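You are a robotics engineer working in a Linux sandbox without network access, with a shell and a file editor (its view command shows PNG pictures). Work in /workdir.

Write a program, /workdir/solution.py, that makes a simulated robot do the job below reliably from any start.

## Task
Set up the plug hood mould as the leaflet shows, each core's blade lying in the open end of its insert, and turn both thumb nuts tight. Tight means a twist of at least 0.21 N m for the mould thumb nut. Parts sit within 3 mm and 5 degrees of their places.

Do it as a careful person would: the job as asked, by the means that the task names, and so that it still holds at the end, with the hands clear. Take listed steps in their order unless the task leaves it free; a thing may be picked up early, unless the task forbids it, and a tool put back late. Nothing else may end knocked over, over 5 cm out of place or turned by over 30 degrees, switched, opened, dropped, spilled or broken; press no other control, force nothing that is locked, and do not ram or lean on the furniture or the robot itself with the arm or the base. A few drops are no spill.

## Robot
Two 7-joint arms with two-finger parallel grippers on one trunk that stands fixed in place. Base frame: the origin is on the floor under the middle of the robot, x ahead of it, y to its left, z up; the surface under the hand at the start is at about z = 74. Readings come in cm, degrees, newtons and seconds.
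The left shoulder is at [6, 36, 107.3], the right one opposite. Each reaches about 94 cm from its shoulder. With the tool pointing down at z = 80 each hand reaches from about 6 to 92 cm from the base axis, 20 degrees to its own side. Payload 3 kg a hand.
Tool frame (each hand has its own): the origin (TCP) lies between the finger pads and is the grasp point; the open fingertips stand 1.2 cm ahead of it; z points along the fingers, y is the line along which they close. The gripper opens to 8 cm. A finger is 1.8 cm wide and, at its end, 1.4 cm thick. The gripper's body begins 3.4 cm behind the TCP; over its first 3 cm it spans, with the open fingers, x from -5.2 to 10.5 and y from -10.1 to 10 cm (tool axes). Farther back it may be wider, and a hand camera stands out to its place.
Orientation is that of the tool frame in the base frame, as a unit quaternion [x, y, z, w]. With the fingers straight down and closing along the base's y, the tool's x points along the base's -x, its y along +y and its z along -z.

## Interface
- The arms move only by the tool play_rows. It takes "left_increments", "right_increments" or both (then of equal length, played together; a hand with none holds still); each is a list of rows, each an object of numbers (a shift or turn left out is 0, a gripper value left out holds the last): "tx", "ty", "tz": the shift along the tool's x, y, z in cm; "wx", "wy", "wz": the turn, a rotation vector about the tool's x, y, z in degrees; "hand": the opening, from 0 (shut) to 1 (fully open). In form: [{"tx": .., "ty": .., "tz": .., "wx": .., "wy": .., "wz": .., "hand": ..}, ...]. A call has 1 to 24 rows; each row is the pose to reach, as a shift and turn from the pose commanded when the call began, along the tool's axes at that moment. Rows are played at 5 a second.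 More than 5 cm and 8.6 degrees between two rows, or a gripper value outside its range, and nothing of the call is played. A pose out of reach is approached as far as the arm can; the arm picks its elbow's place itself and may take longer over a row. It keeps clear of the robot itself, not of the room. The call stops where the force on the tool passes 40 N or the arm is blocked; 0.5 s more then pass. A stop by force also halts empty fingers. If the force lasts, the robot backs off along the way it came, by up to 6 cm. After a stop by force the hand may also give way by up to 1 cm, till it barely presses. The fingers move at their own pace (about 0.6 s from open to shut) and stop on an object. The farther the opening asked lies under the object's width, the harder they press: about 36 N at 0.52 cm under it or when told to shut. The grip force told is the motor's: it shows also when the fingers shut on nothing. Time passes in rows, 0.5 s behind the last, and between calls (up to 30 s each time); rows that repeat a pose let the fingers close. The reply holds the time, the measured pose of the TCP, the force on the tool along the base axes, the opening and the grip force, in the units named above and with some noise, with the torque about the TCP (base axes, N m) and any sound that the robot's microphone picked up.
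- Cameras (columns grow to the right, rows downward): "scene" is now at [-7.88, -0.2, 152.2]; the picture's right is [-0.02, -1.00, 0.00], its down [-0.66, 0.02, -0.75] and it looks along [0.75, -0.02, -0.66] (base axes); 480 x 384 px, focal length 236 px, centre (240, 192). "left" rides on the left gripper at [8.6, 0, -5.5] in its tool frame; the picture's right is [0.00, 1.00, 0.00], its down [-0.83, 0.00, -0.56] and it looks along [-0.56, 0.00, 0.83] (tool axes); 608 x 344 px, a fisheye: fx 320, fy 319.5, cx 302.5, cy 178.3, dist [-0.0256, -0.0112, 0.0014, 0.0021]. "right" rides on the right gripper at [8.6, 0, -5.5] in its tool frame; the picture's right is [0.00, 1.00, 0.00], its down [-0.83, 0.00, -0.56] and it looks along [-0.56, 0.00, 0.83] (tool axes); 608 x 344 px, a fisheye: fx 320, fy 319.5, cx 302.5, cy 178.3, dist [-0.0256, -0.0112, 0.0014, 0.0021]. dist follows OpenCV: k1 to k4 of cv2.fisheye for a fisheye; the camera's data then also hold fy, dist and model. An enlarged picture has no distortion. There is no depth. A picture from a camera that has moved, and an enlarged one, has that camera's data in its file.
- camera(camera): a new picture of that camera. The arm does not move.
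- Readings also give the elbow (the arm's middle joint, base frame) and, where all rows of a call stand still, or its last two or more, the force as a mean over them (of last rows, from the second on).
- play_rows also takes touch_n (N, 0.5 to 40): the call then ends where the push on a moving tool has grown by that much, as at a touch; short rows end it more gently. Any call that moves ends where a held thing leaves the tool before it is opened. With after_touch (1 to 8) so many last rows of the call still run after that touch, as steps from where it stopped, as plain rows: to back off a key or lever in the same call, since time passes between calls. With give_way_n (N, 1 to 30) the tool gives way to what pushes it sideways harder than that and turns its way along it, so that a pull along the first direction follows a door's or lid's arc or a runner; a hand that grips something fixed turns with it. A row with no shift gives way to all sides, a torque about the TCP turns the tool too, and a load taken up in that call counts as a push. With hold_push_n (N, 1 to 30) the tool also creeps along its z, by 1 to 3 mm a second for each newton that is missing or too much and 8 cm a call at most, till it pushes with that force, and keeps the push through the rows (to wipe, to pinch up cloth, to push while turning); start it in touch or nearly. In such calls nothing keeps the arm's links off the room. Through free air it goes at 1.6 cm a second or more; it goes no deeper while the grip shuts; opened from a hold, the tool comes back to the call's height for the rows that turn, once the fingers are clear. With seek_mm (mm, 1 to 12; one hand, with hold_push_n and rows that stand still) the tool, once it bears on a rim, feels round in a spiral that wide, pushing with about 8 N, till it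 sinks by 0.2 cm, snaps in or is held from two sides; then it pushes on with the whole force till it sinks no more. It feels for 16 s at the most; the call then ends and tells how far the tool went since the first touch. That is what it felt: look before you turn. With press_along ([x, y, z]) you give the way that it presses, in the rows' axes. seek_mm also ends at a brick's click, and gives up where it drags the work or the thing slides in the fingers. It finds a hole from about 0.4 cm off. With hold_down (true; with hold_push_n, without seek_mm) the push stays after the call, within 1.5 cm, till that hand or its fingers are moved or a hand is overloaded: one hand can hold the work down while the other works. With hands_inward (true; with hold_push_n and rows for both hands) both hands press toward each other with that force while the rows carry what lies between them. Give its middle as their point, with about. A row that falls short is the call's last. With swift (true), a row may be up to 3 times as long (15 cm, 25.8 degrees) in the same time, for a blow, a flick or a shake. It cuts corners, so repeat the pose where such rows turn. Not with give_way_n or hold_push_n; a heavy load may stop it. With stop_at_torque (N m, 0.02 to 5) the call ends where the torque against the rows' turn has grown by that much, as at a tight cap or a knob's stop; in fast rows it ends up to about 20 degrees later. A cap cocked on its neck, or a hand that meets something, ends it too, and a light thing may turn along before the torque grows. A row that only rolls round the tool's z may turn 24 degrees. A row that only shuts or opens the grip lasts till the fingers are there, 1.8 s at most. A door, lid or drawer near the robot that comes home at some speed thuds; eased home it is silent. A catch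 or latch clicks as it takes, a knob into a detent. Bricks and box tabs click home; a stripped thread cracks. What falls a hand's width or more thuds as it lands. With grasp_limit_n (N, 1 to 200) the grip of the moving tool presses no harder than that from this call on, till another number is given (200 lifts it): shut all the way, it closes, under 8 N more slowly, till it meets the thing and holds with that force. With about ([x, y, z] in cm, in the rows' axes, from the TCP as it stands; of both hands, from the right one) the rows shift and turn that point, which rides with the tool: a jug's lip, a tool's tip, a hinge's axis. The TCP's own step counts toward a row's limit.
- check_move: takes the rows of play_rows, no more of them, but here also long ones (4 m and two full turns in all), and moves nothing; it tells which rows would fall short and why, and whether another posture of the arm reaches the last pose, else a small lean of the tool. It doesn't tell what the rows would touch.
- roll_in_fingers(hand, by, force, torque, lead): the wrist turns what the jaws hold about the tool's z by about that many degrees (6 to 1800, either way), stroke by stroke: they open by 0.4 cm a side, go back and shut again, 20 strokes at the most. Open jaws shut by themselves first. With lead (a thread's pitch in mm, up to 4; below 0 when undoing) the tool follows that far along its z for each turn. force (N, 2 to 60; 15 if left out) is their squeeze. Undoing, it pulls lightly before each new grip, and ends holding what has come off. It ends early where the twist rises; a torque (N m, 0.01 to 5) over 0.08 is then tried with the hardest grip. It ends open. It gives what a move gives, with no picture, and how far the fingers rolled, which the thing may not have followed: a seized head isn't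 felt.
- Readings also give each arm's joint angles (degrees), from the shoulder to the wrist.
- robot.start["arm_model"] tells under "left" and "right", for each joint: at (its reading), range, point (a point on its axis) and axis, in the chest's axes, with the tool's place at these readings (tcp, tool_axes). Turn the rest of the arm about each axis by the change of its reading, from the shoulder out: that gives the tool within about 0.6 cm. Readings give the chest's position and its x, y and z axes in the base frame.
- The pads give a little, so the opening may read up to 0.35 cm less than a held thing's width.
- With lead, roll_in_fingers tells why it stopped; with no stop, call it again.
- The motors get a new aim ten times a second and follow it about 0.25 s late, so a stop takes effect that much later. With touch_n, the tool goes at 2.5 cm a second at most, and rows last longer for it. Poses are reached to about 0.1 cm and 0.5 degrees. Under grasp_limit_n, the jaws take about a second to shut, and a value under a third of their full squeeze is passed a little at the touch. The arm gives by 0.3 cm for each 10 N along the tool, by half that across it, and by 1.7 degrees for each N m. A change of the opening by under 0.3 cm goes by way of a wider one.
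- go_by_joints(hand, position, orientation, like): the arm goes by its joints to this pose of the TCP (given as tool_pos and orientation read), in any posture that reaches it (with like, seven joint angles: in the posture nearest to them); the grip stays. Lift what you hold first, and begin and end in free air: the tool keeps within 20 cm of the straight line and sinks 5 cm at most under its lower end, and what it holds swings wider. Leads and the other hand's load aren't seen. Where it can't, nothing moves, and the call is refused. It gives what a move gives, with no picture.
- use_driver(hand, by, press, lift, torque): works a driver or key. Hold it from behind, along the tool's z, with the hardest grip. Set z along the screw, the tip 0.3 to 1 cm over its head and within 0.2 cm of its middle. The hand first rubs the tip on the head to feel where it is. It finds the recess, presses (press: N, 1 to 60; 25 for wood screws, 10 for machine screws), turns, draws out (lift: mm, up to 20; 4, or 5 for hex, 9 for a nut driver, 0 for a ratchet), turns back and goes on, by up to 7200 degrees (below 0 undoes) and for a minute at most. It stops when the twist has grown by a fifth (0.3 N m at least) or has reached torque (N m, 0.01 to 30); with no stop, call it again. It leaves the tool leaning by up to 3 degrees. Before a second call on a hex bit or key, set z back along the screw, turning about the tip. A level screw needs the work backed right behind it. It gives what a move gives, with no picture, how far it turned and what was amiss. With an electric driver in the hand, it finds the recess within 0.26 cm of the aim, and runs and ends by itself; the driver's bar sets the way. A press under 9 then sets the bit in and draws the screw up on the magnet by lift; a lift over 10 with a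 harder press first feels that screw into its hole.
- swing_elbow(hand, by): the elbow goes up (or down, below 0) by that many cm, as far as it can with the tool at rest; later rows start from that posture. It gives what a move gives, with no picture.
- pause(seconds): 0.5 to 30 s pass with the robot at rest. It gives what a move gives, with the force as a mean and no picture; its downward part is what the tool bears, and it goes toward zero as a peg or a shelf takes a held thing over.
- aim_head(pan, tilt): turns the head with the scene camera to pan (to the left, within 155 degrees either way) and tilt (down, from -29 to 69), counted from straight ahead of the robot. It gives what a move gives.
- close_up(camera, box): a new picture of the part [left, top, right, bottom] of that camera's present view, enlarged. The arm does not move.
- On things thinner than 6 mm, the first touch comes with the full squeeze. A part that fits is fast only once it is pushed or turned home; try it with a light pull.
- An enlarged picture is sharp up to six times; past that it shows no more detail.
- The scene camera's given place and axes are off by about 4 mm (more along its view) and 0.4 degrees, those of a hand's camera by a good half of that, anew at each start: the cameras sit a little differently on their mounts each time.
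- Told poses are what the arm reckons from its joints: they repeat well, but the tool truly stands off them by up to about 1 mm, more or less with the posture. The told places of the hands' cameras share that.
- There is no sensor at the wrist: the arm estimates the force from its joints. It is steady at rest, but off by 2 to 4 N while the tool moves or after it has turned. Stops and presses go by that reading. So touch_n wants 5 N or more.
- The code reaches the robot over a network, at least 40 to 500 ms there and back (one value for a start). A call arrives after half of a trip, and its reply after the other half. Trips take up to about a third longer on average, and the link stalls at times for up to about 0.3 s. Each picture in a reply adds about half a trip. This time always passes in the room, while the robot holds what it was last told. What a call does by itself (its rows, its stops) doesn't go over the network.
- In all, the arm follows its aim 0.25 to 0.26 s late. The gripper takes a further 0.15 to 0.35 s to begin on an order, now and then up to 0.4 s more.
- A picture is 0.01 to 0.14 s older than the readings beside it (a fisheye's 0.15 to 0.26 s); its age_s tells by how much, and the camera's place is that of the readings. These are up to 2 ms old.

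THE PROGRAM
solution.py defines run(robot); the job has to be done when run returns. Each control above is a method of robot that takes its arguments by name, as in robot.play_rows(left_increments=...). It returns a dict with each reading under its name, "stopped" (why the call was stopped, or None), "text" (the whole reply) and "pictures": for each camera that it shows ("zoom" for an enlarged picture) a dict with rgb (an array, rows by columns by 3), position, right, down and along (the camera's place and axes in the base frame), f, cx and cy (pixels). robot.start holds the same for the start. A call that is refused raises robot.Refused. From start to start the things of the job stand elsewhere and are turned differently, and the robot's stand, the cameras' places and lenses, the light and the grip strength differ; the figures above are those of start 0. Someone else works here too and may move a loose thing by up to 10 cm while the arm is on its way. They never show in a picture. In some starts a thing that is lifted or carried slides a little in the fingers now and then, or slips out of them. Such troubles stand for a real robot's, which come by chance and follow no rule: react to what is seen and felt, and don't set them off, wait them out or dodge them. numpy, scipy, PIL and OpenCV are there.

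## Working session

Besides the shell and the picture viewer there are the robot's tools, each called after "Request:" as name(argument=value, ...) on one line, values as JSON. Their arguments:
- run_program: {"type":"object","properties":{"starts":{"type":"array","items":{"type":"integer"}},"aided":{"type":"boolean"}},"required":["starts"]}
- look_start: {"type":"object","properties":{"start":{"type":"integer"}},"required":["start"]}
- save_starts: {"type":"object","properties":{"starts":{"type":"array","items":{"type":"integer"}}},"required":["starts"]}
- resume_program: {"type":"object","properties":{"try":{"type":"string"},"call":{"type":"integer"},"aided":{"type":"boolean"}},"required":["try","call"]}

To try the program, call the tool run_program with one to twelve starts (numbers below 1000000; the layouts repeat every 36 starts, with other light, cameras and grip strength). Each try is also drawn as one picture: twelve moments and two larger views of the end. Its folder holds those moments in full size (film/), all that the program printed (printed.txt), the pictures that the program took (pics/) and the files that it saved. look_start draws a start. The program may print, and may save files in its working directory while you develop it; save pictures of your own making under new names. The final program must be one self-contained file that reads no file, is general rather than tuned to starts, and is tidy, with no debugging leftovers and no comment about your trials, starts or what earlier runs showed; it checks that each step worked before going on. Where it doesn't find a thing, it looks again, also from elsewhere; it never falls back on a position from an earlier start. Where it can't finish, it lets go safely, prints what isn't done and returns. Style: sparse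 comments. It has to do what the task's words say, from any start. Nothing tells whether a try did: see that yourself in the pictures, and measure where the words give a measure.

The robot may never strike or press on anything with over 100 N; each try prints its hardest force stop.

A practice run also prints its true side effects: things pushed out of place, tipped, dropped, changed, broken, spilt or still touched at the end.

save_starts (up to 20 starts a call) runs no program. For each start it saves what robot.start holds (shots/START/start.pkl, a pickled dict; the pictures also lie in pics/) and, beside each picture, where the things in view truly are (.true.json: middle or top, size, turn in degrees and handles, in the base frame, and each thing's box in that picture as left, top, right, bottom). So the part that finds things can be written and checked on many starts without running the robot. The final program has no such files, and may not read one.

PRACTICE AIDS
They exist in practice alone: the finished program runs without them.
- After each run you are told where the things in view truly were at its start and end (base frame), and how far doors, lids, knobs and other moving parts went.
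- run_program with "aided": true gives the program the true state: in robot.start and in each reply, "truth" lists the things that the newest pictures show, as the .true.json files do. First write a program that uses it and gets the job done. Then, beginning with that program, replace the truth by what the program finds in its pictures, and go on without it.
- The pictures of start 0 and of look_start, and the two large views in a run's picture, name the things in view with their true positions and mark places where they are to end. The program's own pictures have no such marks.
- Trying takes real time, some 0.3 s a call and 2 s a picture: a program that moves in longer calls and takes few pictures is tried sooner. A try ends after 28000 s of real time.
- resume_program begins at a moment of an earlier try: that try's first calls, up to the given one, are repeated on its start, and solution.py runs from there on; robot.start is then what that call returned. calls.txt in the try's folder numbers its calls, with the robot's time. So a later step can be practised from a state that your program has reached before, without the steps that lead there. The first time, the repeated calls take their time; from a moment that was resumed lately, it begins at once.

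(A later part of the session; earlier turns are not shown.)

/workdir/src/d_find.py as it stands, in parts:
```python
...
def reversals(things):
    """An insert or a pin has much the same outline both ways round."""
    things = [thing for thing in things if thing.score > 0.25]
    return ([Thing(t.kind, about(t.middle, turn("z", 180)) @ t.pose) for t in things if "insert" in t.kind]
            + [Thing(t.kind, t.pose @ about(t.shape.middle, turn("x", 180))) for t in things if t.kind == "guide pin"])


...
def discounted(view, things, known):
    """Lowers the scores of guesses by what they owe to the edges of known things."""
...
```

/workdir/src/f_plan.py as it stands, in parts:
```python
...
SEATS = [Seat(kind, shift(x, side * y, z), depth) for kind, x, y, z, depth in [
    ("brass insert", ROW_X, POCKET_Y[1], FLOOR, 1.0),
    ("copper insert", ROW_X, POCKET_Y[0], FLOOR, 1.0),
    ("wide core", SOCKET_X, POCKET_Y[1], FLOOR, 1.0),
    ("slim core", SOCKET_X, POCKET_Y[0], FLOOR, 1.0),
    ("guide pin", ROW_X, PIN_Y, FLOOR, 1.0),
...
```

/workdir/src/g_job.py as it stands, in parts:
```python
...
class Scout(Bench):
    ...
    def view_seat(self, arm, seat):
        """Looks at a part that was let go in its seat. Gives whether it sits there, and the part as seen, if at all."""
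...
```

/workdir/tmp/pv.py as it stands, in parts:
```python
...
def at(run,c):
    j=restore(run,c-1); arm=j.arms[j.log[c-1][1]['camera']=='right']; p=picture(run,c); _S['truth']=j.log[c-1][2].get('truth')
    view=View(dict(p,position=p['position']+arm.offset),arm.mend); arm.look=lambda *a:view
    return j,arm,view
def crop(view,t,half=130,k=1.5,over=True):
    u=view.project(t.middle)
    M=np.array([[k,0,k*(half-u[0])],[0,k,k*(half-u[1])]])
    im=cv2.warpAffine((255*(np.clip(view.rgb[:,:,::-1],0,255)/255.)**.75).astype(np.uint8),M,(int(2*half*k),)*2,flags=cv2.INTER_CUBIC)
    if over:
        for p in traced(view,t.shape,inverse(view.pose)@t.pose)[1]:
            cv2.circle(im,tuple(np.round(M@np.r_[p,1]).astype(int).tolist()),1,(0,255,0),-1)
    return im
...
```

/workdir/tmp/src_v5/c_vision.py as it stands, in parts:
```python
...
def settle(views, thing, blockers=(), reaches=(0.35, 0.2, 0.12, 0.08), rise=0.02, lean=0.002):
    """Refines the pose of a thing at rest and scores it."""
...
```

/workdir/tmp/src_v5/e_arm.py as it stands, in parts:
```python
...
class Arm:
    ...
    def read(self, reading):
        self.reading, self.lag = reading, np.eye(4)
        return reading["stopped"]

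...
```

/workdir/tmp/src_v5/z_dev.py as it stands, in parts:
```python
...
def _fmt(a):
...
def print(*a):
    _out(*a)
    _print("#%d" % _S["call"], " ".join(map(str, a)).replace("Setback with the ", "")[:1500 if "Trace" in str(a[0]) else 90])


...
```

```bash
cd /workdir && cat src/b_shape.py && cat tools/rep.py && cat tmp/pv.py && cat tools/build.sh
```

```text
# ---------------------------------------------------------------- shapes

class Shape:
    """Convex solids, and the edges of them that a camera may see."""

    def __init__(self, spacing=0.16):
        self.spacing = spacing
        self.solids, self.cones, self.sights = [], [], {}
        self.corners = self.points = self.tangents = self.skin = np.zeros((0, 3))
        self.fine = np.zeros(0, bool)

    def _add(self, points, tangents, fine):
        self.points = np.vstack([self.points, points])
        self.tangents = np.vstack([self.tangents, tangents])
        self.fine = np.r_[self.fine, np.full(len(points), fine)]

    def _along(self, a, b):
        a, b = np.asarray(a, float), np.asarray(b, float)
        n = max(1, int(round(np.linalg.norm(b - a) / self.spacing)) - 1)
        return a + np.outer(np.arange(1, n + 1) / (n + 1), b - a), np.tile(unit(b - a), (n, 1))

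    def line(self, *corners, fine=False):
        for a, b in zip(corners, corners[1:]):
            self._add(*self._along(a, b), fine)
        return self

    def frame(self, x0, x1, y0, y1, z, fine=False):
        return self.line((x0, y0, z), (x1, y0, z), (x1, y1, z), (x0, y1, z), (x0, y0, z), fine=fine)

    def ring(self, radius, z, at=(0, 0)):
        a = np.linspace(0, 2 * np.pi, max(12, int(2 * np.pi * radius / self.spacing)), endpoint=False)
        self._add(np.c_[at[0] + radius * np.cos(a), at[1] + radius * np.sin(a), z + 0 * a],
                  np.c_[-np.sin(a), np.cos(a), 0 * a], False)
        return self

    def solid(self, corners):
        corners = np.array(list(corners), float)
        planes = np.unique(ConvexHull(corners).equations.round(6), axis=0)
        self.solids.append((planes[:, :3], -planes[:, 3], corners.min(0), corners.max(0)))
        self.corners = np.vstack([self.corners, corners])
        self.middle = (self.corners.min(0) + self.corners.max(0)) / 2
        self.radius = np.linalg.norm(self.corners - self.middle, axis=1).max()
        return self

    def box(self, x0, x1, y0, y1, z0, z1, edges=True, bevel=0.0):
        self.solid(itertools.product((x0, x1), (y0, y1), (z0, z1)))
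        if edges:
            x0, y0, z0, x1, y1, z1 = x0 + bevel, y0 + bevel, z0 + bevel, x1 - bevel, y1 - bevel, z1 - bevel
            self.frame(x0, x1, y0, y1, z0).frame(x0, x1, y0, y1, z1)
            for x, y in itertools.product((x0, x1), (y0, y1)):
                self.line((x, y, z0), (x, y, z1))
        return self

    def cone(self, r0, r1, z0, z1, at=(0, 0), rims=(True, True)):
        a = np.linspace(0, 2 * np.pi, 20, endpoint=False)
        ends = (r0, z0), (r1, z1)
        self.solid(np.vstack([np.c_[at[0] + r * np.cos(a), at[1] + r * np.sin(a), z + 0 * a] for r, z in ends]))
        self.cones.append((r0, r1, z0, z1, at))
        for shown, (r, z) in zip(rims, ends):
            if shown:
                self.ring(r, z, at)
        return self

    def coloured(self, x0, x1, y0, y1, z0, z1):
        """Marks the region whose colour tells the kind."""
        self.skin = grid(np.linspace(x0, x1, 3), np.linspace(y0, y1, 3), np.linspace(z0, z1, 3))
        return self

    def hides(self, points, eye, grow=-0.04):
        hidden = np.zeros(len(points), bool)
        for normals, offsets, _, _ in self.solids:
            rate = (eye - points) @ normals.T + 1e-12
            t = (offsets + grow - points @ normals.T) / rate
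            hidden |= np.where(rate < 0, t, 0).max(1) < np.minimum(np.where(rate > 0, t, 1).min(1), 1)
        return hidden

    def gap(self, points, limit):
        """The least distance from the points, up to limit; below 0 inside."""
        for normals, offsets, low, high in self.solids:
            near = points[((points > low - limit) & (points < high + limit)).all(1)]
            if len(near):
                outside = np.linalg.norm(np.maximum(np.maximum(low - near, near - high), 0), axis=1)
                faces = (near @ normals.T - offsets).max(1)
                limit = min(limit, np.where(outside > 0, np.maximum(outside, faces), faces).min())
        return limit

    def outline(self, eye):
        """Edge points in sight from eye (shape frame), their tangents, and which of them are fine detail."""
        points, tangents = [self.points], [self.tangents]
        for r0, r1, z0, z1, at in self.cones:
            dx, dy = eye[0] - at[0], eye[1] - at[1]
            ratio = (r0 + (r1 - r0) * (eye[2] - z0) / (z1 - z0)) / (np.hypot(dx, dy) + 1e-9)
            for side in (1, -1) if abs(ratio) < 1 else ():
                a = np.arctan2(dy, dx) + side * np.arccos(ratio)
                p, t = self._along(*[(at[0] + r * np.cos(a), at[1] + r * np.sin(a), z) for r, z in ((r0, z0), (r1, z1))])
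                points.append(p)
                tangents.append(t)
        points, tangents = np.vstack(points), np.vstack(tangents)
        fine = np.r_[self.fine, np.zeros(len(points) - len(self.fine), bool)]
        keep = ~self.hides(points, eye) & (np.abs((unit(eye - points) * tangents).sum(1)) < 0.96)
        return points[keep], tangents[keep], fine[keep]

    def sketch(self, eye):
        """A thinned outline for searching, kept for like directions of view."""
        way = eye - self.middle
        key = (*np.round(6 * unit(way)).astype(int), np.linalg.norm(way) > 45)
        if key not in self.sights:
            points, tangents, fine = self.outline(eye)
            some = np.flatnonzero(~fine)
            some = some[np.linspace(0, len(some) - 1, min(len(some), int(36 + 8 * self.radius))).astype(int)]
            self.sights[key] = points[some], tangents[some]
        return self.sights[key]


ROW_X, SOCKET_X, SLAB_TOP, FLOOR, SPACER_TOP, STUD_TOP = 1.3, -2.6, 2.37, 1.4, 3.77, 7.2
POCKET_Y, PIN_Y, STUD_Y, PLATE_TOP, THREAD_PITCH = (1.8, 5.4), 8.2, 10.8, 5.0, 0.125


def insert_shape(cavity, notch, floor):
    s = Shape().box(-2, 2, -1.2, 1.2, 0, floor, False).frame(-1.97, 1.97, -1.17, 1.17, 0.03)
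    s.box(1, 2, -1.2, 1.2, 0, 1.83, False).box(-2, -1.6, -1.2, 1.2, 0, 1.73, False)
    for k in (-1, 1):
        s.box(-2, 2, k * cavity, k * 1.2, 0, 2, False).box(1, 2, k * 0.17, k * 1.2, 0, 2, False)
        s.line((-1.97, k * notch, 1.97), (-1.97, k * 1.17, 1.97), (1.97, k * 1.17, 1.97), (1.97, k * notch, 1.97))
        s.line((1.97, k * notch, 2), (1.97, k * 0.17, 2), (1, k * 0.17, 2), (1, k * cavity, 2), (-1.6, k * cavity, 2),
               (-1.6, k * notch, 2), (-2, k * notch, 2), fine=True)
        for x in (-1.97, 1.97):
            s.line((x, k * 1.17, 0), (x, k * 1.17, 2))
    s.frame(-1.6, 1, -cavity, cavity, floor, True).frame(-2, -1.6, -notch, notch, 1.73, True)
    return s.coloured(-1.5, 1.5, -0.8, 0.8, 1.5, 1.9)


def core_shape(blade):
    s = Shape().box(-0.8, 0.8, -0.8, 0.8, 0, 3.2, bevel=0.025).box(0.8, 4.4, -blade, blade, 1.75, 2.23, bevel=0.015)
    return s.coloured(-0.45, 0.45, -0.45, 0.45, 0.8, 2.8)


def plate_shape():
    s = Shape(0.3).box(-2.2, 2.2, -12.5, 12.5, 0.4, 1.6, bevel=0.025).ring(0.74, 1.58)
    s.box(-2, 2, -6.6, 6.6, 0, 0.4, False)
    for k in (-1, 1):
        s.ring(0.67, 1.58, (0, k * PIN_Y)).ring(0.51, 1.58, (0, k * STUD_Y))
    return s.coloured(-1.5, 1.5, -10, 6, 1.5, 1.6)


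def bolster_shape():
    s = Shape(0.3).box(-4.5, 4.5, -12.5, 12.5, 0, 2.4, bevel=0.025)
    for k in (-1, 1):
        for y in POCKET_Y:
            s.frame(ROW_X - 2.06, ROW_X + 2.06, k * y - 1.26, k * y + 1.26, SLAB_TOP)
            s.frame(SOCKET_X - 0.86, SOCKET_X + 0.86, k * y - 0.86, k * y + 0.86, SLAB_TOP)
        stud = ROW_X, k * STUD_Y
        s.ring(0.64, SLAB_TOP, (ROW_X, k * PIN_Y)).cone(1.1, 1.1, 2.4, SPACER_TOP, stud)
        s.cone(0.4, 0.4, SPACER_TOP, STUD_TOP - 0.05, stud, (False, False)).ring(0.31, STUD_TOP, stud)
    return s.coloured(-4.1, -3.8, -11, 11, 2.3, 2.4)


def rack_shape():
    s = Shape(0.5).box(-13, 13, -5.1, 5.1, 0, 3)
    s.cone(0.85, 0.85, 3, 13, (10, 0), (True, False)).cone(1.35, 1.35, 13, 24, (10, 0), (False, False))
    for y in (-2.8, 2.8):
        s.cone(1.05, 1.05, 3, 5.6, (-10, y)).cone(0.95, 0.95, 3, 7, (-4, y)).cone(0.6, 0.6, 3, 20, (2.5, y))
    return s


SHAPES = {
    "brass insert": insert_shape(0.8, 0.63, 1.4),
    "copper insert": insert_shape(0.53, 0.4, 1.6),
    "wide core": core_shape(0.58),
    "slim core": core_shape(0.33),
    "guide pin": Shape().cone(0.54, 0.6, 0, 0.1, rims=(True, False)).cone(0.6, 0.6, 0.1, 3.55, rims=(False, False))
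    .cone(0.6, 0.39, 3.55, 4.2, rims=(False, True)).coloured(-0.2, 0.2, -0.2, 0.2, 1.5, 3.8),
    "top plate": plate_shape(),
    "sprue bush": Shape().cone(0.68, 0.68, 0, 1.1, rims=(True, False)).cone(1.39, 1.39, 1.1, 2.45)
    .ring(0.66, 2.5).ring(0.29, 2.5).coloured(-0.8, 0.8, -0.8, 0.8, 1.4, 2),
    "thumb nut": Shape().cone(0.79, 0.79, 0, 0.53, rims=(True, False)).cone(1.5, 1.5, 0.53, 1.57)
    .ring(0.46, 1.6).ring(0.46, 0).coloured(-0.85, 0.85, -0.85, 0.85, 1.2, 1.5),
    "bolster": bolster_shape(),
    "pin block": Shape(0.3).box(-5, 5, -3, 3, 0, 1.8).ring(0.7, 1.8, (2.8, 0)).ring(0.7, 1.8, (-2.8, 0)),
    "bush block": Shape(0.3).box(-2.5, 2.5, -2.5, 2.5, 0, 1.6).ring(0.75, 1.6),
    "rack": rack_shape(),
    "leaflet": Shape(0.6).solid((x, y, z) for x, z in ((0, 0), (14.9, 25.8), (15.5, 0)) for y in (-21, 21))
    .line((7, -21, 12.15), (0, -21, 0), (0, 21, 0), (7, 21, 12.15)),
}
PARTS = {"brass insert": 2, "copper insert": 2, "wide core": 2, "slim core": 2, "guide pin": 2, "top plate": 1,
         "sprue bush": 1, "thumb nut": 2}
ROUND = ("guide pin", "sprue bush", "thumb nut")

# The ways in which each part can rest on a flat surface; upright comes first.
INSERT_RESTS = [("x", 0), ("x", 90), ("x", -90), ("x", 180), ("y", 90), ("y", -90)]
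CORE_RESTS = [("x", 0), ("y", 26), ("x", 90), ("x", -90), ("y", -90), ("y", 180), ("y", 165)]
RESTS = {"brass insert": INSERT_RESTS, "copper insert": INSERT_RESTS, "wide core": CORE_RESTS, "slim core": CORE_RESTS,
         "guide pin": [("y", 0), ("y", 90), ("y", 180)], "sprue bush": [("y", 0), ("y", 90), ("y", 57), ("y", 180)],
         "thumb nut": [("y", 0), ("y", 180), ("y", 90)], "top plate": [("y", 0), ("y", 90), ("y", -90), ("y", 180)]}
DECKS = {"bolster": 2.4, "top plate": 1.6, "pin block": 1.8, "bush block": 1.6, "rack": 3}  # tops that a part may land on


class Thing:
    def __init__(self, kind, pose, score=0.0):
        self.kind, self.pose, self.shape = kind, pose, SHAPES[kind]
        self.score, self.evidence, self.middle = score, 0.0, carry(pose, self.shape.middle)
        corners = carry(pose, self.shape.corners)
        self.low, self.high = corners.min(0), corners.max(0)

    @property
    def tilt(self):
        return angle_between(self.pose[:3, 2], UP)

    def gap(self, points, limit):
        near = points[np.linalg.norm(points - self.middle, axis=1) < self.shape.radius + max(limit, 0)]
        return self.shape.gap(carry(inverse(self.pose), near), limit) if len(near) else limit

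    def hides(self, points, eye, grow):
        back = inverse(self.pose)
        return self.shape.hides(carry(back, points), carry(back, eye), grow)


def resting(kind, attitude):
    """The pose with that attitude in which the thing's middle is over the origin and it rests on z = 0."""
    shape, pose = SHAPES[kind], attitude.copy()
    pose[:3, 3] = 0
    x, y, _ = carry(pose, shape.middle)
    return shift(-x, -y, -carry(pose, shape.corners)[:, 2].min()) @ pose


def rep(f,*pairs):
    p='/workdir/src/'+f; s=open(p).read()
    for a,b in zip(pairs[::2],pairs[1::2]):
        assert s.count(a)==1,(f,s.count(a),a)
        s=s.replace(a,b)
    open(p,'w').write(s)
def span(f,a,b,new):
    p='/workdir/src/'+f; s=open(p).read(); i=s.index(a); j=s.index(b,i+1) if b else len(s)
    open(p,'w').write(s[:i]+new+s[j:])
exec(open('tools/lib.py').read())
def at(run,c):
    j=restore(run,c-1); arm=j.arms[j.log[c-1][1]['camera']=='right']; p=picture(run,c); _S['truth']=j.log[c-1][2].get('truth')
    view=View(dict(p,position=p['position']+arm.offset),arm.mend); arm.look=lambda *a:view
    return j,arm,view
def crop(view,t,half=130,k=1.5,over=True):
    u=view.project(t.middle)
    M=np.array([[k,0,k*(half-u[0])],[0,k,k*(half-u[1])]])
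    im=cv2.warpAffine((255*(np.clip(view.rgb[:,:,::-1],0,255)/255.)**.75).astype(np.uint8),M,(int(2*half*k),)*2,flags=cv2.INTER_CUBIC)
    if over:
        for p in traced(view,t.shape,inverse(view.pose)@t.pose)[1]:
            cv2.circle(im,tuple(np.round(M@np.r_[p,1]).astype(int).tolist()),1,(0,255,0),-1)
    return im
CASES=[('022_start179',241,(57.5,-18.1)),('022_start179',984,(57.5,-18.1)),('018_start25',226,(66.8,19.5)),('022_start169',257,(66.8,19.5)),('022_start169',259,(66.8,19.5)),('021_start138',232,(79.5,-6.8)),('021_start138',235,(79.5,-6.8)),('021_start137',187,(77.9,23.3))]
if __name__=='__main__':
    ims=[]
    for run,c,xy in CASES:
        j,arm,view=at(run,c); known=j.standing+arm.jaws
        G=[settle([view],g,known,rise=.05) for g in sweep_around(view,'guide pin',attitudes_of('guide pin',('y',90)),np.r_[xy,j.level],.3,.1,1)]
        G+=[settle([view],g,known,rise=.05) for g in reversals(G)]
        print(run,c,_fmt(G)); ims.append(crop(view,best_of(G,1)[0]))
    cv2.imwrite('tmp/m.png',np.vstack([np.hstack(ims[:4]),np.hstack(ims[4:])]))
#!/bin/bash
# build.sh            -> clean solution.py (note(...) statements stripped)
# build.sh dev [state.pkl]  -> with logging; optional saved state to resume from
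cd /workdir && python3 - "$@" <<'P'
import sys,glob,ast,re
src=''.join(open(f).read() for f in sorted(glob.glob('src/[a-y]_*.py')))
if len(sys.argv)>1:
    st=sys.argv[2] if len(sys.argv)>2 else None
    if st:
        import pickle,os,numpy as np
        D=pickle.load(open(st,'rb')); S=pickle.load(open(os.path.dirname(st)+'/log.pkl','rb'))[0]; S.pop('truth',None)
        for q in S['pictures'].values(): q['rgb']=np.zeros(q['rgb'].shape[:2]+(0,),np.uint8)
        D['start']=S
    src+='RESUME=%r\nRESUME_CALL=%d\n'%(pickle.dumps(D) if st else None,int(re.findall(r'state_(\d+)',st)[0]) if st else 0)+open('src/z_dev.py').read()
else:
    drop=set()
    for n in ast.walk(ast.parse(src)):
        if isinstance(n,ast.Expr) and isinstance(n.value,ast.Call) and getattr(n.value.func,'id','')=='note': drop|=set(range(n.lineno,n.end_lineno+1))
    src='\n'.join(l for i,l in enumerate(src.split('\n'),1) if i not in drop).rstrip()+'\n'
compile(src,'solution.py','exec'); open('solution.py','w').write(src); print(len(src.split('\n')),'lines')
P
```

```bash
cd /workdir && cp -r src tmp/src_v6 && sed -n 1,110p src/f_plan.py && cat tools/lib.py
```

```text
# ---------------------------------------------------------------- planning

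Seat = namedtuple("Seat", "kind pose depth")  # the pose on the bolster, and from how far above it the part is guided
Hold = namedtuple("Hold", "pose width cost slant")  # the tool in the part's frame, and its further slant while it closes
Move = namedtuple("Move", "cost arm thing hold pick opening target release way")  # way: seat, shift, drag or rake

SEATS = [Seat(kind, shift(x, side * y, z), depth) for kind, x, y, z, depth in [
    ("brass insert", ROW_X, POCKET_Y[1], FLOOR, 1.0),
    ("copper insert", ROW_X, POCKET_Y[0], FLOOR, 1.0),
    ("wide core", SOCKET_X, POCKET_Y[1], FLOOR, 1.0),
    ("slim core", SOCKET_X, POCKET_Y[0], FLOOR, 1.0),
    ("guide pin", ROW_X, PIN_Y, FLOOR, 1.0),
    ("top plate", ROW_X, 0, PLATE_TOP - 1.6, 3.4),
    ("sprue bush", ROW_X, 0, PLATE_TOP - 1.1, 1.1),
    ("thumb nut", ROW_X, STUD_Y, PLATE_TOP, STUD_TOP - PLATE_TOP)] for side in (-1, 1)[:PARTS[kind]]]

# Two opposite faces of a part: a frame between them with y across, the width, their extent in x and z, the best point.
Grip = namedtuple("Grip", "frame width face best cost")
CROSSWISE, LENGTHWISE, ENDWISE = np.eye(4), turn("z", 90), turn("x", 90)
POOR_HOLD = 2.6  # from this cost on, a part is rather drawn along the bench than lifted


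def core_grips(blade):
    grips = [Grip(CROSSWISE, 1.6, (-0.8, 0.8, 0, 3.2), (0, 2.6), 0), Grip(LENGTHWISE, 1.6, (-0.8, 0.8, 3, 3.2), (0, 3.3), 0.7),
             Grip(shift(1.8) @ LENGTHWISE, 5.2, (-blade, blade, 1.9, 2.1), (0, 2), 0.7),
             Grip(shift(z=1.6) @ ENDWISE, 3.2, (-0.8, 0.8, -0.8, 0.8), (0, 0), 0.2)]
    for x in (3, 4.1):
        grips.append(Grip(CROSSWISE, 2 * blade, (2.8, 4.4, 1.9, 2.1), (x, 2), x / 2))
        grips.append(Grip(shift(z=2) @ ENDWISE, 0.48, (2.8, 4.4, -blade, blade), (x, 0), x / 3))
        for askew in (turn("z", angle) for angle in (-36, -24, -12, 12, 24, 36)):
            width = (2 * blade + 2.2 * abs(askew[1, 0])) / askew[0, 0]
            grips.append(Grip(shift(x) @ askew, width, (-0.2, 0.2, 1.8, 2.2), (0, 2), POOR_HOLD + x / 10))
    for askew in (turn("z", angle) for angle in (-45, -22, 22, 45)):
        grips.append(Grip(askew, 1.6 * np.abs(askew[0, :2]).sum(), (0, 0, 0.3, 3.1), (0, 2.5), 1.6))
    return grips


INSERT_GRIPS = [Grip(LENGTHWISE, 4, (-1.2, 1.2, 0, 2), (0, 1.6), 0), Grip(CROSSWISE, 2.4, (-2, 2, 0, 2), (0, 1.6), 0.2),
                Grip(shift(z=1) @ ENDWISE, 2, (-2, 2, -1.2, 1.2), (0, 0), 0.8)]
GRIPS = {"brass insert": INSERT_GRIPS, "copper insert": INSERT_GRIPS, "wide core": core_grips(0.58),
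         "slim core": core_grips(0.33), "guide pin": [Grip(CROSSWISE, 1.2, (0, 0, 0.3, 3.3), (0, 2.8), 0)],
         "top plate": [Grip(LENGTHWISE, 4.4, (x - 0.3, x + 0.3, 0.4, 1.3), (x, 1.5), abs(x) / 10) for x in (0, -7, 7, -11, 11)],
         "sprue bush": [Grip(CROSSWISE, 2.8, (0, 0, 1.1, 2.45), (0, 2.1), 0),
                        Grip(shift(z=1.23) @ ENDWISE, 2.45, (-0.5, 0.5, -0.5, 0.5), (0, 0), 0.8)],
         "thumb nut": [Grip(CROSSWISE, 3, (0, 0, 0.53, 1.57), (0, 1.4), 0),
                       Grip(shift(z=0.79) @ ENDWISE, 1.57, (-0.6, 0.6, -0.6, 0.6), (0, 0), 0.8)]}
PAD, PAD_HALF, HOVER, MOST_LEAN = 0.33, 0.875, 6.0, 68
TIGHT, ROOMY = np.array([0.06, 0.12, 0.1]), np.array([0.6, 2.0, 3.0])  # room for the fingers, the hand and the arm


def bite(pads, attitude, face):
    """How deeply square pads with these middles overlap the face."""
    low, high, axes = np.array(face[::2]), np.array(face[1::2]), attitude[:3:2, :3:2]
    off, half = pads[..., ::2] - (low + high) / 2, (high - low) / 2
    return np.minimum(PAD_HALF + half @ np.abs(axes) - np.abs(off @ axes), PAD_HALF * np.abs(axes[0]).sum() + half - np.abs(off)).min(-1)


def holds_between(kind, floors, square, step):
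    """Holds that keep the fingers above two planes of the part's frame: the surface it leaves and the one it goes to."""
    holds, ticks = [], np.arange(-22, 13) * 0.1
    offsets = grid([0] if square and kind in ("top plate", "thumb nut") else ticks[10:], [0], ticks)
    for grip in GRIPS[kind]:
        if abs(wrap(4 * heading(grip.frame))) > 1 and (square or floors[:, 2].min() < 0.99):
            continue  # a grip askew only serves to move a standing part
        points, planes = offsets + (grip.best[0], 0, grip.best[1]), floors @ grip.frame
        points = points[bite(points, np.eye(4), grip.face) > 0]
        heights, astray = points @ planes[:, :3].T + planes[:, 3], np.linalg.norm(points[:, ::2] - grip.best, axis=1)
        slants = [0] if square else np.arange(-22.5, 23, step) * (0.55 if grip.width > 2 else 1.3)
        for flip, pitch, slant in itertools.product((0, 180), np.arange(0, 360, step), slants):
            attitude = turn("z", flip) @ turn("y", pitch)
            ups = planes[:, :3] @ (attitude @ turn("x", slant))[:3, :3]
            if ups[:, 2].max() > -np.cos(np.radians(MOST_LEAN)):
                continue
            free = heights + ((fingers(grip.width + 0.8 + 0.6 * bool(slant)) - UP * PAD) @ ups.T).min(0)
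            uneven = grip.width / 2 * np.tan(np.radians(slant)) * attitude[:3, 2]
            depth = bite(np.array([points - uneven, points + uneven]), attitude, grip.face).min(0)
            cost = (grip.cost + 0.4 * astray + 3 * np.maximum(PAD_HALF - depth, 0) + (1 + abs(slant) / 15) * bool(slant)
                    + 2 * np.maximum(0.3 - free, 0).sum(1))
            cost[(free.min(1) < 0.13) | (depth < 0.39)] = np.inf
            if cost.min() < np.inf:
                half = turn("x", slant / 2)  # the part may or may not square itself to slanted pads
                holds += [Hold(grip.frame @ shift(*points[i]) @ attitude @ half @ shift(z=-PAD), grip.width, cost[i],
                               about(UP * PAD, half)) for i in {(cost - k * free.sum(1)).argmin() for k in (0, 0.8, 5)}]
    return holds


def lean_of(tools):
    return np.degrees(np.arccos(np.clip(-tools[..., 2, 2], -1, 1)))


def alike(kind, pose):
    """The poses in which the part looks the same and has a level y axis if it is round."""
    if kind not in ROUND:
        return [pose, pose @ turn("z", 180)] if kind == "top plate" else [pose]
    if abs(pose[2, 2]) > 0.98:
        return [pose @ turn("z", spin - heading(pose)) for spin in range(0, 360, 15)]
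    return [pose @ turn("z", np.degrees(np.arctan2(pose[2, 1], pose[2, 0])))]


class Bench:
    """What is known to stand where, and the ways of the hands among it."""

    def __init__(self, arms):
        self.arms, self.active, self.shifts = arms, None, 0
        self.level, self.bolster = BENCH_HEIGHT, None
        self.fixtures, self.loose, self.done = [], [], []
        self.setbacks = []  # for each one with the present part: the arm at work and the pose it was bound for

    @property
    def seated(self):
import pickle,sys,time,glob,json
sys.path.insert(0,'/workdir/tools')
for _f in sorted(glob.glob('/workdir/src/[a-y]_*.py')): exec(compile(open(_f).read(),_f,'exec'))
from mont import mont
from layouts import truth
np.set_printoptions(precision=2,suppress=True,linewidth=200)
NAMES={'brass cavity insert':'brass insert','copper cavity insert':'copper insert','wide core pin':'wide core','slim core pin':'slim core','guide pin':'guide pin','mould top plate':'top plate','sprue bush':'sprue bush','mould thumb nut':'thumb nut'}
def true_things(s):
    return [(NAMES[t['name']],np.array(t['centre']),t['yaw']+90,t['tilt']) for t in truth(s%36) if t['name'] in NAMES]
def true_bolster(s):
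    T=truth(s%36)
    for n,d in(('mould bolster',(0,0)),('guide rod',(9.5,-32.9)),('return spring',(3,-32.9)),('nylon spacer',(-3,-32.9))):
        c=[t['centre'] for t in T if t['name']==n]
        if c: c=max(c,key=lambda c:c[1]); return np.array([c[0]-d[0],c[1]-d[1],74.])
def draw(view,things,im=None,col=(0,255,0),label=True):
    if im is None: im=(255*(np.clip(view.rgb[:,:,::-1],0,255)/255.)**.75).astype(np.uint8).copy()
    for t in things:
        for u in np.round(traced(view,t.shape,inverse(view.pose)@t.pose)[1]).astype(int): im[u[1],u[0]]=col
        u=view.project(t.middle).astype(int)
        if label: cv2.putText(im,'%s %.2f'%(t.kind[:5],t.score),(int(u[0])-25,int(u[1])-22),0,0.4,(0,255,255),1)
    return im
def old_mosaic(s):
    V=pickle.load(open(f'/workdir/runs/008_start{s}/survey.pkl','rb')); I=[p['rgb'].astype(np.float32) for p in V]
    def g(a,b): return np.median((a.sum(1)+1)/(b.sum(1)+1))
    I[1]*=g(I[4][0],I[1][-1]); I[0]*=g(I[1][:,0],I[0][:,-1]); I[2]*=g(I[1][:,-1],I[2][:,0]); I[3]*=g(I[4][:,0],I[3][:,-1]); I[5]*=g(I[4][:,-1],I[5][:,0])
    return dict(V[0],rgb=np.vstack([np.hstack(I[:3]),np.hstack(I[3:])]))
def note(*a,**k): pass
exec(open('/workdir/src/z_dev.py').read().split('_print = print')[0])
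class FakeRobot:
    Refused=RuntimeError
    def __init__(s,n): s.start=pickle.load(open(f'/workdir/shots/{n}/start.pkl','rb'))
def true_job(s):
    j=Job(FakeRobot(s)); B=true_bolster(s); j.bolster=Thing('bolster',shift(*B))
    j.fixtures=[Thing(k,shift(*B+(x,y,0))) for k,x,y in(('leaflet',25,0),('leaflet',25.2,-58.7),('pin block',15,19.7),('bush block',14.5,-19.7),('rack',7,-35.7))]
    for k,c,yaw,tilt in true_things(s):
        j.loose.append(Thing(k,shift(c[0],c[1],74)@resting(k,turn('z',yaw)@turn('y',90 if tilt>45 else 0))))
    return j
def restore(run,call):
    """Job as it was at the last saved state before call, with the readings of that call."""
    start,log=pickle.load(open(f'/workdir/runs/{run}/log.pkl','rb'))
    r=FakeRobot(0); r.start=start; j=Job(r)
    f=[f for f in sorted(glob.glob(f'/workdir/runs/{run}/state_*.pkl')) if int(f[-7:-4])<=call][-1]; st=pickle.load(open(f,'rb'))
    for a,m,o in zip(j.arms,st['mend'],st.get('offset',np.zeros((2,3)))):
        a.mend=m; a.offset=o; a.reading=[l[2] for l in log[:call] if 'left_tool_pos' in l[2]][-1]
    j.head_mend,j.level,j.bolster=st['head'],st['level'],Thing('bolster',st['bolster'])
    j.fixtures,j.loose=[Thing(*t) for t in st['fixtures']],[Thing(*t) for t in st['loose']]
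    j.done,j.active=SEATS[:st['done']],next((a for a in j.arms if a.side==st['active']),None); j.log=log
    return j
_LOGS={}
def runlog(run):
    if run not in _LOGS: _LOGS[run]=pickle.load(open(f'/workdir/runs/{run}/log.pkl','rb'))[1]
    return _LOGS[run]
def picture(run,call):
    log=runlog(run); n=sum('zoom' in l[3] for l in log[:call])
    f=sorted(glob.glob(f'/workdir/runs/{run}/pics/*_zoom.png'),key=lambda f:int(f.split('/')[-1].split('_')[0]))[n-1]
    return dict(log[call-1][3]['zoom'],rgb=cv2.imread(f)[:,:,::-1])
```

```bash
cd /workdir && grep -n -i -E "setback|survey|search|inspect|seat|short" runs/023_start188/trace.txt | cut -c1-220 | sed -n 1,70p
```

```text
19:#30 survey [leaflet[101.03  -6.17  86.95] h-1 t0 s0.84 e42.4; leaflet[100.66 -64.82  86.88] h-0 t0 s0.78 e29.2; rack[ 74.76 -41.65  85.98] h-0 t0 s0.64 e98.9; pin block[83.14 13.62 74.87] h-0 t0 s0.76 e25.4; bush bloc
21:#30 plan brass insert[70.8  11.41 74.98] h129 t0 s0.64 e12.6 {0.20 0.01 -0.02 h-3 T0} brass insert@-5.4 -> Move(left c2.46 w4.0 hc0.7 open6.2/5.2 pick y39 l7 end y-90 l8 SEAT sl0 at[0.  0.  2.2]) (0.2s) 
22:#30 plan brass insert[52.55 14.36 74.98] h-0 t0 s0.57 e9.9 {0.25 0.06 -0.02 h-0 T0} brass insert@-5.4 -> Move(right c1.73 w4.0 hc0.6 open6.2/5.2 pick y90 l0 end y90 l0 SEAT sl0 at[0.  0.  2.1]) (0.2s) 
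28:#35 inspect right brass insert[52.55 14.36 74.98] h-0 t0 s0.57 e9.9 {0.25 0.06 -0.02 h-0 T0} -> brass insert[52.43 14.31 74.96] h0 t0 s0.73 e13.6 {0.13 0.01 -0.04 h0 T0} (0.8s) 
29:#35 plan brass insert[52.43 14.31 74.96] h0 t0 s0.73 e13.6 {0.13 0.01 -0.04 h0 T0} brass insert@-5.4 -> Move(right c1.29 w4.0 hc0.6 open6.2/5.2 pick y90 l0 end y90 l0 SEAT sl0 at[0.  0.  2.1]) (0.1s) 
41:#45 short [0.   0.02 0.  ] [0. 0.] 
45:#48 seat brass insert[ 69.43 -11.42  76.39] h-1 t0 s0.67 e9.8 {0.13 -0.02 -0.01 h-1 T0} [ 0.02 -0.03 -0.  ] [brass insert[ 69.45 -11.41  76.8 ] h-0 t4 s0.60 e9.1 {0.15 -0.01 0.40 h-0 T0}; brass insert[ 69.43 -11.45  7
47:#48 plan brass insert[70.8  11.41 74.98] h129 t0 s0.64 e12.6 {0.20 0.01 -0.02 h-3 T0} brass insert@5.4 -> Move(left c1.82 w4.0 hc0.6 open6.2/5.2 pick y39 l0 end y-90 l0 SEAT sl0 at[0.  0.  2.1]) (0.2s) 
53:#53 inspect left brass insert[70.8  11.41 74.98] h129 t0 s0.64 e12.6 {0.20 0.01 -0.02 h-3 T0} -> brass insert[70.68 11.43 74.97] h132 t0 s0.74 e14.8 {0.08 0.03 -0.03 h-0 T0} (0.7s) 
54:#53 plan brass insert[70.68 11.43 74.97] h132 t0 s0.74 e14.8 {0.08 0.03 -0.03 h-0 T0} brass insert@5.4 -> Move(left c1.44 w4.0 hc0.6 open6.2/5.2 pick y42 l0 end y-90 l0 SEAT sl0 at[0.  0.  2.1]) (0.1s) 
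69:#66 short [ 0.01 -0.   -0.09] [0. 0.] 
73:#69 seat brass insert[69.38 -0.51 76.43] h0 t0 s0.71 e13.5 {0.08 -0.01 0.03 h0 T0} [ 0.02  0.05 -0.  ] [brass insert[69.39 -0.58 76.82] h1 t2 s0.56 e7.5 {0.09 -0.08 0.42 h1 T0}; brass insert[69.37 -0.52 77.34] h-0 t3 
75:#69 plan copper insert[61.32 11.91 74.98] h160 t0 s0.69 e13.0 {0.22 0.01 -0.02 h0 T0} copper insert@-1.8 -> Move(left c2.14 w4.0 hc0.6 open6.2/5.2 pick y70 l0 end y-90 l0 SEAT sl0 at[0.  0.  2.1]) (0.3s) 
76:#69 plan copper insert[74.25 19.03 74.98] h8 t0 s0.63 e10.4 {0.15 -0.07 -0.02 h1 T0} copper insert@-1.8 -> Move(left c1.34 w4.0 hc0.6 open6.2/5.2 pick y-82 l0 end y-90 l0 SEAT sl0 at[0.  0.  2.1]) (0.1s) 
79:#71 inspect left copper insert[74.25 19.03 74.98] h8 t0 s0.63 e10.4 {0.15 -0.07 -0.02 h1 T0} -> copper insert[74.11 19.03 74.94] h7 t0 s0.69 e13.5 {0.01 -0.07 -0.06 h0 T0} (0.6s) 
80:#71 plan copper insert[74.11 19.03 74.94] h7 t0 s0.69 e13.5 {0.01 -0.07 -0.06 h0 T0} copper insert@-1.8 -> Move(left c1.33 w4.0 hc0.6 open6.2/5.2 pick y-83 l0 end y-90 l0 SEAT sl0 at[0.  0.  2.1]) (0.1s) 
88:Setback with the copper insert: stopped in row 15 (left hand): the held thing left the tool; the commanded pose is now the measured one
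94:#88 survey [leaflet[101.03  -6.17  86.95] h-1 t0 s0.84 e42.5; leaflet[100.65 -64.81  86.88] h-0 t0 s0.78 e29.3; rack[ 74.76 -41.66  85.98] h-0 t0 s0.64 e98.5; pin block[83.13 13.62 74.87] h-0 t0 s0.77 e25.5; bush bloc
99:#92 search copper insert [69.34 -7.83 79.99] -> True (2.5s) 
102:#92 plan copper insert[69.07 -7.81 77.37] h0 t0 s0.54 e8.1 {WRONG -0.23 -0.01 0.97 h0 T0} copper insert@-1.8 -> Move(right c1.62 w4.0 hc0.6 open6.2/5.2 pick y90 l0 end y90 l0 SEAT sl0 at[0.  0.  2.1]) (0.2s) 
107:#96 inspect right copper insert[69.07 -7.81 77.37] h0 t0 s0.54 e8.1 {WRONG -0.23 -0.01 0.97 h0 T0} -> copper insert[69.31 -7.93 76.9 ] h3 t33 s0.50 e6.8 {WRONG 0.01 -0.13 0.50 h0 T0} (2.2s) 
108:#96 plan copper insert[69.31 -7.93 76.9 ] h3 t33 s0.50 e6.8 {WRONG 0.01 -0.13 0.50 h0 T0} copper insert@-1.8 -> Move(right c3.00 w4.0 hc0.9 open6.2/5.2 pick y92 l11 end y90 l22 SEAT sl0 at[0.  0.5 2.4]) (0.2s) 
114:Setback with the copper insert: the copper insert is not in the fingers
120:#111 survey [leaflet[101.02  -6.17  86.95] h-1 t0 s0.84 e42.6; leaflet[100.65 -64.81  86.88] h-0 t0 s0.78 e29.3; rack[ 74.75 -41.65  85.98] h-0 t0 s0.65 e99.5; pin block[83.12 13.62 74.87] h-0 t0 s0.76 e25.5; bush bl
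123:#111 plan copper insert[61.31 11.91 74.98] h160 t0 s0.70 e13.1 {0.21 0.01 -0.02 h0 T0} copper insert@-1.8 -> Move(left c2.22 w4.0 hc0.6 open6.2/5.2 pick y70 l0 end y-90 l0 SEAT sl0 at[0.  0.  2.1]) (0.3s) 
128:#114 inspect left copper insert[61.31 11.91 74.98] h160 t0 s0.70 e13.1 {0.21 0.01 -0.02 h0 T0} -> copper insert[61.13 11.83 74.93] h160 t0 s0.73 e14.7 {0.03 -0.07 -0.07 h0 T0} (0.5s) 
129:#114 plan copper insert[61.13 11.83 74.93] h160 t0 s0.73 e14.7 {0.03 -0.07 -0.07 h0 T0} copper insert@-1.8 -> Move(left c1.98 w4.0 hc0.6 open6.2/5.2 pick y70 l0 end y-90 l0 SEAT sl0 at[0.  0.  2.1]) (0.2s) 
144:#127 short [ 0.15 -0.06  1.98] [0. 0.] 
152:#133 short [ 0.17 -0.11  2.01] [0. 0.] 
160:#139 short [ 0.19 -0.14  1.96] [0. 0.] 
165:#143 short [ 0.24 -0.12  1.99] [0.13 0.  ] 
170:#147 short [ 0.16 -0.02  1.96] [0.07 0.11] 
175:#151 short [0.05 0.   1.97] [-0.06  0.11] 
180:#155 short [ 0.07 -0.07  1.97] [-0.13  0.  ] 
185:#159 short [ 0.12 -0.16  1.98] [-0.07 -0.11] 
190:#163 short [ 0.26 -0.2   1.97] [ 0.07 -0.11] 
198:#169 short [ 0.14 -0.09  1.99] [0. 0.] 
203:#173 short [ 0.27 -0.09  1.97] [0.13 0.  ] 
208:#177 short [0.21 0.01 1.96] [0.07 0.11] 
213:#181 short [0.06 0.05 1.98] [-0.06  0.11] 
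218:#185 short [ 0.03 -0.05  1.97] [-0.13  0.  ] 
223:#189 short [ 0.2  -0.2   1.97] [-0.07 -0.11] 
228:#193 short [ 0.18 -0.09  1.99] [ 0.07 -0.11] 
233:#197 short [ 0.42 -0.16  1.98] [0.25 0.  ] 
238:#201 short [0.3  0.06 1.98] [0.22 0.12] 
243:#205 short [0.22 0.17 1.96] [0.13 0.22] 
248:#209 short [0.05 0.15 1.96] [0.   0.25] 
253:#213 short [0.02 0.12 1.97] [-0.12  0.22] 
258:#217 short [-0.16  0.06  1.97] [-0.22  0.12] 
263:#221 short [ 0.01 -0.03  1.97] [-0.25  0.  ] 
268:#225 short [-0.17 -0.22  1.97] [-0.22 -0.13] 
273:#229 short [ 0.05 -0.36  1.99] [-0.13 -0.22] 
278:#233 short [ 0.14 -0.4   1.97] [-0.   -0.25] 
283:#237 short [ 0.26 -0.41  1.98] [ 0.13 -0.22] 
288:#241 short [ 0.29 -0.13  1.95] [ 0.22 -0.13] 
291:Setback with the copper insert: the copper insert does not go in
304:#259 survey [leaflet[101.04  -6.17  86.95] h-1 t0 s0.83 e42.3; leaflet[100.66 -64.82  86.88] h-0 t0 s0.79 e29.6; rack[ 74.76 -41.66  85.98] h-0 t0 s0.64 e99.0; pin block[83.14 13.62 74.87] h-0 t0 s0.76 e25.4; bush bl
308:#262 search copper insert [69.34 -7.83 79.99] -> True (2.3s) 
311:#262 plan copper insert[68.97 -7.81 77.37] h-0 t0 s0.43 e5.7 {WRONG -0.13 -0.01 0.97 h1 T0} copper insert@-1.8 -> Move(right c1.61 w4.0 hc0.6 open6.2/5.2 pick y90 l0 end y90 l0 SEAT sl0 at[0.  0.  2.1]) (0.2s) 
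316:#266 inspect right copper insert[68.97 -7.81 77.37] h-0 t0 s0.43 e5.7 {WRONG -0.13 -0.01 0.97 h1 T0} -> copper insert[69.27 -7.67 76.56] h179 t42 s0.48 e5.5 {WRONG 0.17 0.13 0.16 h0 T0} (2.0s) 
332:#278 plan copper insert[46.06 -5.86 74.98] h-0 t0 s0.00 e0.0 {0.06 -0.06 -0.02 h-0 T0} copper insert@-1.8 -> Move(right c1.51 w4.0 hc0.6 open6.2/5.2 pick y90 l0 end y90 l0 SEAT sl0 at[0.  0.  2.1]) (0.2s) 
333:#278 plan copper insert[50.15  8.11 74.98] h180 t0 s0.00 e0.0 {WRONG 0.05 -1.19 -0.22 h-180 T90} copper insert@-1.8 -> Move(right c2.38 w4.0 hc0.7 open6.2/5.2 pick y90 l7 end y-90 l7 SEAT sl0 at[0.  0.  2.2]) (0.4s) 
336:#280 inspect right copper insert[46.06 -5.86 74.98] h-0 t0 s0.00 e0.0 {0.06 -0.06 -0.02 h-0 T0} -> copper insert[46.03 -5.83 74.96] h0 t0 s0.77 e15.1 {0.03 -0.03 -0.04 h0 T0} (0.6s) 
337:#280 plan copper insert[46.03 -5.83 74.96] h0 t0 s0.77 e15.1 {0.03 -0.03 -0.04 h0 T0} copper insert@-1.8 -> Move(right c1.43 w4.0 hc0.6 open6.2/5.2 pick y90 l0 end y90 l0 SEAT sl0 at[0.  0.  2.1]) (0.2s) 
349:#290 short [ 0.01  0.06 -0.07] [0. 0.] 
353:#293 seat copper insert[69.28 -7.89 76.36] h-1 t0 s0.72 e11.4 {0.08 -0.09 -0.04 h-0 T0} [ 0.02 -0.03  0.  ] [copper insert[69.29 -7.87 76.72] h0 t2 s0.51 e6.5 {0.09 -0.07 0.32 h1 T0}; copper insert[69.26 -7.79 77.38]
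355:#293 plan copper insert[50.15  8.11 74.98] h180 t0 s0.00 e0.0 {WRONG 0.05 -1.19 -0.22 h-180 T90} copper insert@1.8 -> Move(right c2.35 w4.0 hc0.7 open6.2/5.2 pick y90 l7 end y-90 l7 SEAT sl0 at[0.  0.  2.2]) (0.4s) 
358:#295 inspect right copper insert[50.15  8.11 74.98] h180 t0 s0.00 e0.0 {WRONG 0.05 -1.19 -0.22 h-180 T90} -> copper insert[50.21  9.32 75.14] h-1 t90 s0.79 e9.8 {0.11 0.02 -0.06 h0 T90} (0.7s) 
362:#297 inspect right copper insert[50.21  9.32 75.14] h-1 t90 s0.79 e9.8 {0.11 0.02 -0.06 h0 T90} -> copper insert[50.24  9.31 75.1 ] h-1 t90 s0.90 e8.0 {0.14 0.01 -0.10 h0 T90} (0.6s) 
380:#311 plan copper insert[46.06 -5.86 75.12] h90 t8 s0.00 e0.0 {0.06 -0.06 0.12 h0 T0} copper insert@1.8 -> Move(right c1.64 w4.0 hc0.6 open6.2/5.2 pick y180 l7 end y90 l0 SEAT sl0 at[-0.  -0.1  2.1]) (0.2s) 
```

```bash
cd /workdir && cat > tmp/t1.py <<'E'
__name__='x'
exec(open('tmp/pv.py').read())
run='023_start188'
ims=[]
for c in (92,96,262,266):
    j,arm,view=at(run,c); known=j.standing+arm.jaws
    d=settle([view],j.due,known)
    d2=settle([view],j.due,known,(0.2,0.12,0.08))
    r=[settle([view],t,known) for t in reversals([d])]
    print(c,'due',_fmt(d),_fmt(d2),'rev',_fmt(r))
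    print('  disc',_fmt(discounted(view,[d]+r,known)))
    print('  view_seat',_fmt(j.view_seat(arm,SEATS[len(j.done)])))
    ims.append(crop(view,d))
cv2.imwrite('tmp/m.png',np.hstack(ims))
E
OMP_NUM_THREADS=1 python3 tmp/t1.py; sed -n 110,175p src/f_plan.py
```

```text
92 due copper insert[69.32 -7.84 76.38] h-0 t0 s0.69 e11.8 {0.02 -0.04 -0.02 h-0 T0} copper insert[69.33 -7.83 76.38] h-0 t0 s0.68 e12.0 {0.03 -0.03 -0.02 h-0 T0} rev [copper insert[69.28 -7.84 76.38] h-180 t0 s0.62 e8.2 {WRONG -0.02 -0.04 -0.02 h-180 T0}]
  disc [copper insert[69.32 -7.84 76.38] h-0 t0 s0.49 e6.7 {0.02 -0.04 -0.02 h-0 T0}; copper insert[69.28 -7.84 76.38] h-180 t0 s0.41 e2.8 {WRONG -0.02 -0.04 -0.02 h-180 T0}]
  view_seat [True; copper insert[69.33 -7.83 76.39] h-0 t0 s0.68 e11.9 {0.03 -0.03 -0.01 h-0 T0}]
96 due copper insert[69.36 -7.82 76.38] h-1 t0 s0.71 e10.9 {0.06 -0.02 -0.02 h-1 T0} copper insert[69.36 -7.82 76.37] h-1 t0 s0.71 e10.9 {0.06 -0.02 -0.03 h-1 T0} rev [copper insert[69.38 -7.81 76.37] h179 t0 s0.67 e8.6 {WRONG 0.08 -0.01 -0.03 h179 T0}]
  disc [copper insert[69.36 -7.82 76.38] h-1 t0 s0.61 e8.3 {0.06 -0.02 -0.02 h-1 T0}; copper insert[69.38 -7.81 76.37] h179 t0 s0.56 e6.1 {WRONG 0.08 -0.01 -0.03 h179 T0}]
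  view_seat [True; copper insert[69.36 -7.81 76.36] h-1 t0 s0.72 e10.9 {0.06 -0.01 -0.04 h-1 T0}]
262 due copper insert[69.2  -7.83 76.38] h-1 t0 s0.64 e11.0 {0.10 -0.03 -0.02 h0 T0} copper insert[69.22 -7.82 76.38] h-0 t0 s0.64 e10.9 {0.12 -0.02 -0.02 h1 T0} rev [copper insert[69.18 -7.83 76.38] h180 t0 s0.60 e8.1 {WRONG 0.08 -0.03 -0.02 h-179 T0}]
  disc [copper insert[69.2  -7.83 76.38] h-1 t0 s0.43 e5.4 {0.10 -0.03 -0.02 h0 T0}; copper insert[69.18 -7.83 76.38] h180 t0 s0.38 e2.5 {WRONG 0.08 -0.03 -0.02 h-179 T0}]
  view_seat [True; copper insert[69.2  -7.83 76.4 ] h-1 t0 s0.64 e10.9 {0.10 -0.03 -0.00 h0 T0}]
266 due copper insert[69.22 -7.83 76.38] h-2 t0 s0.72 e11.2 {0.12 -0.03 -0.02 h-1 T0} copper insert[69.23 -7.83 76.37] h-2 t0 s0.73 e11.3 {0.13 -0.03 -0.03 h-1 T0} rev [copper insert[69.23 -7.82 76.37] h178 t0 s0.68 e8.9 {WRONG 0.13 -0.02 -0.03 h179 T0}]
  disc [copper insert[69.22 -7.83 76.38] h-2 t0 s0.64 e9.3 {0.12 -0.03 -0.02 h-1 T0}; copper insert[69.23 -7.82 76.37] h178 t0 s0.58 e6.6 {WRONG 0.13 -0.02 -0.03 h179 T0}]
  view_seat [True; copper insert[69.22 -7.84 76.37] h-1 t0 s0.72 e11.2 {0.12 -0.04 -0.03 h-0 T0}]
    def seated(self):
        return [Thing(seat.kind, self.bolster.pose @ seat.pose) for seat in self.done]

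    @property
    def due(self):
        """The next part, as it is to sit."""
        seat = SEATS[len(self.done)]
        return Thing(seat.kind, self.bolster.pose @ seat.pose)

    @property
    def standing(self):
        return [self.bolster] + self.fixtures + self.seated

    def perched(self, thing):
        return thing.low[2] > self.level + 0.5

    def gap(self, points, things, limit):
        low, high = points.min(0), points.max(0)
        for thing in things:
            if max((low - thing.high).max(), (thing.low - high).max()) < max(limit, 0):
                limit = thing.gap(points, limit)
        return limit

    def room(self, tool, near, links, things, limits=ROOMY):
        hand = carry(tool, HAND)
        return np.array([self.gap(carry(tool, near), things, limits[0]),
                         self.gap(hand, things, min(limits[1], hand[:, 2].min() - self.level)),
                         self.gap(links, things, min(limits[2] + LINK_RADIUS, links[:, 2].min() - self.level)) - LINK_RADIUS])

    def effort(self, arm, tool, part, openings, others):
        """How awkward it is to have the fingers round the part there, and the best of the openings."""
        best, hand = (np.inf, None), carry(tool, HAND)
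        if hand[:, 2].min() < self.level + TIGHT[1] or self.gap(hand, others + [part], TIGHT[1]) < TIGHT[1]:
            return best
        distance, angle = separation(arm.pose, tool)
        seed = arm.joints if distance < 9 and angle < 20 else None
        joints = arm.posture(tool, seed)
        if joints is None or arm.posture(shift(z=HOVER) @ tool, seed) is None:
            return best
        failures = sum(who is arm and np.less(separation(where, tool), (8, 12)).all() for who, where in self.setbacks)
        for rank, opening in enumerate(openings):
            tips = carry(tool, fingers(opening))
            if tips[:, 2].min() < self.level + 0.12 or part.gap(tips, 0.2) < 0.12:
                continue
            room = self.room(tool, fingers(opening), arm.links(joints), others)
            if (room > TIGHT).all():
                cramp = 1.5 * ((1 - room / ROOMY) ** 2).sum() + 20 * max(0.55 - room[1:].min(), 0)
                best = min(best, (arm.strain(joints) + cramp + 0.15 * rank + max(failures - 1, 0), opening))
            if room[0] >= ROOMY[0] or (room[1:] <= TIGHT[1:]).any():
                break
        return best

    def screened(self, arm, tool, part):
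        """Whether something stands between the hand's camera and the part."""
        eye, top = carry(tool @ arm.mount, (0, 0, 0)) + 3 * UP, np.array([[*part.middle[:2], part.high[2] - 0.3]])
        return any(other.gap(top, 1) > 0.65 and other.hides(top, eye, 0.6)[0] for other in self.standing)

    def others(self, thing):
        return self.standing + [other for other in self.loose if other is not thing]

    def landing(self, arm, thing, hold, start, targets):
        """The easiest target for a held part: the effort, the target and the opening that lets go."""
        best = np.inf, None, None
        for turning, i in sorted((separation(start, pose @ hold.pose)[1] / 600, i) for i, pose in enumerate(targets)):
            if turning < best[0] and arm.reaches(targets[i] @ hold.pose):
                effort, release = self.effort(arm, targets[i] @ hold.pose, Thing(thing.kind, targets[i]),
```

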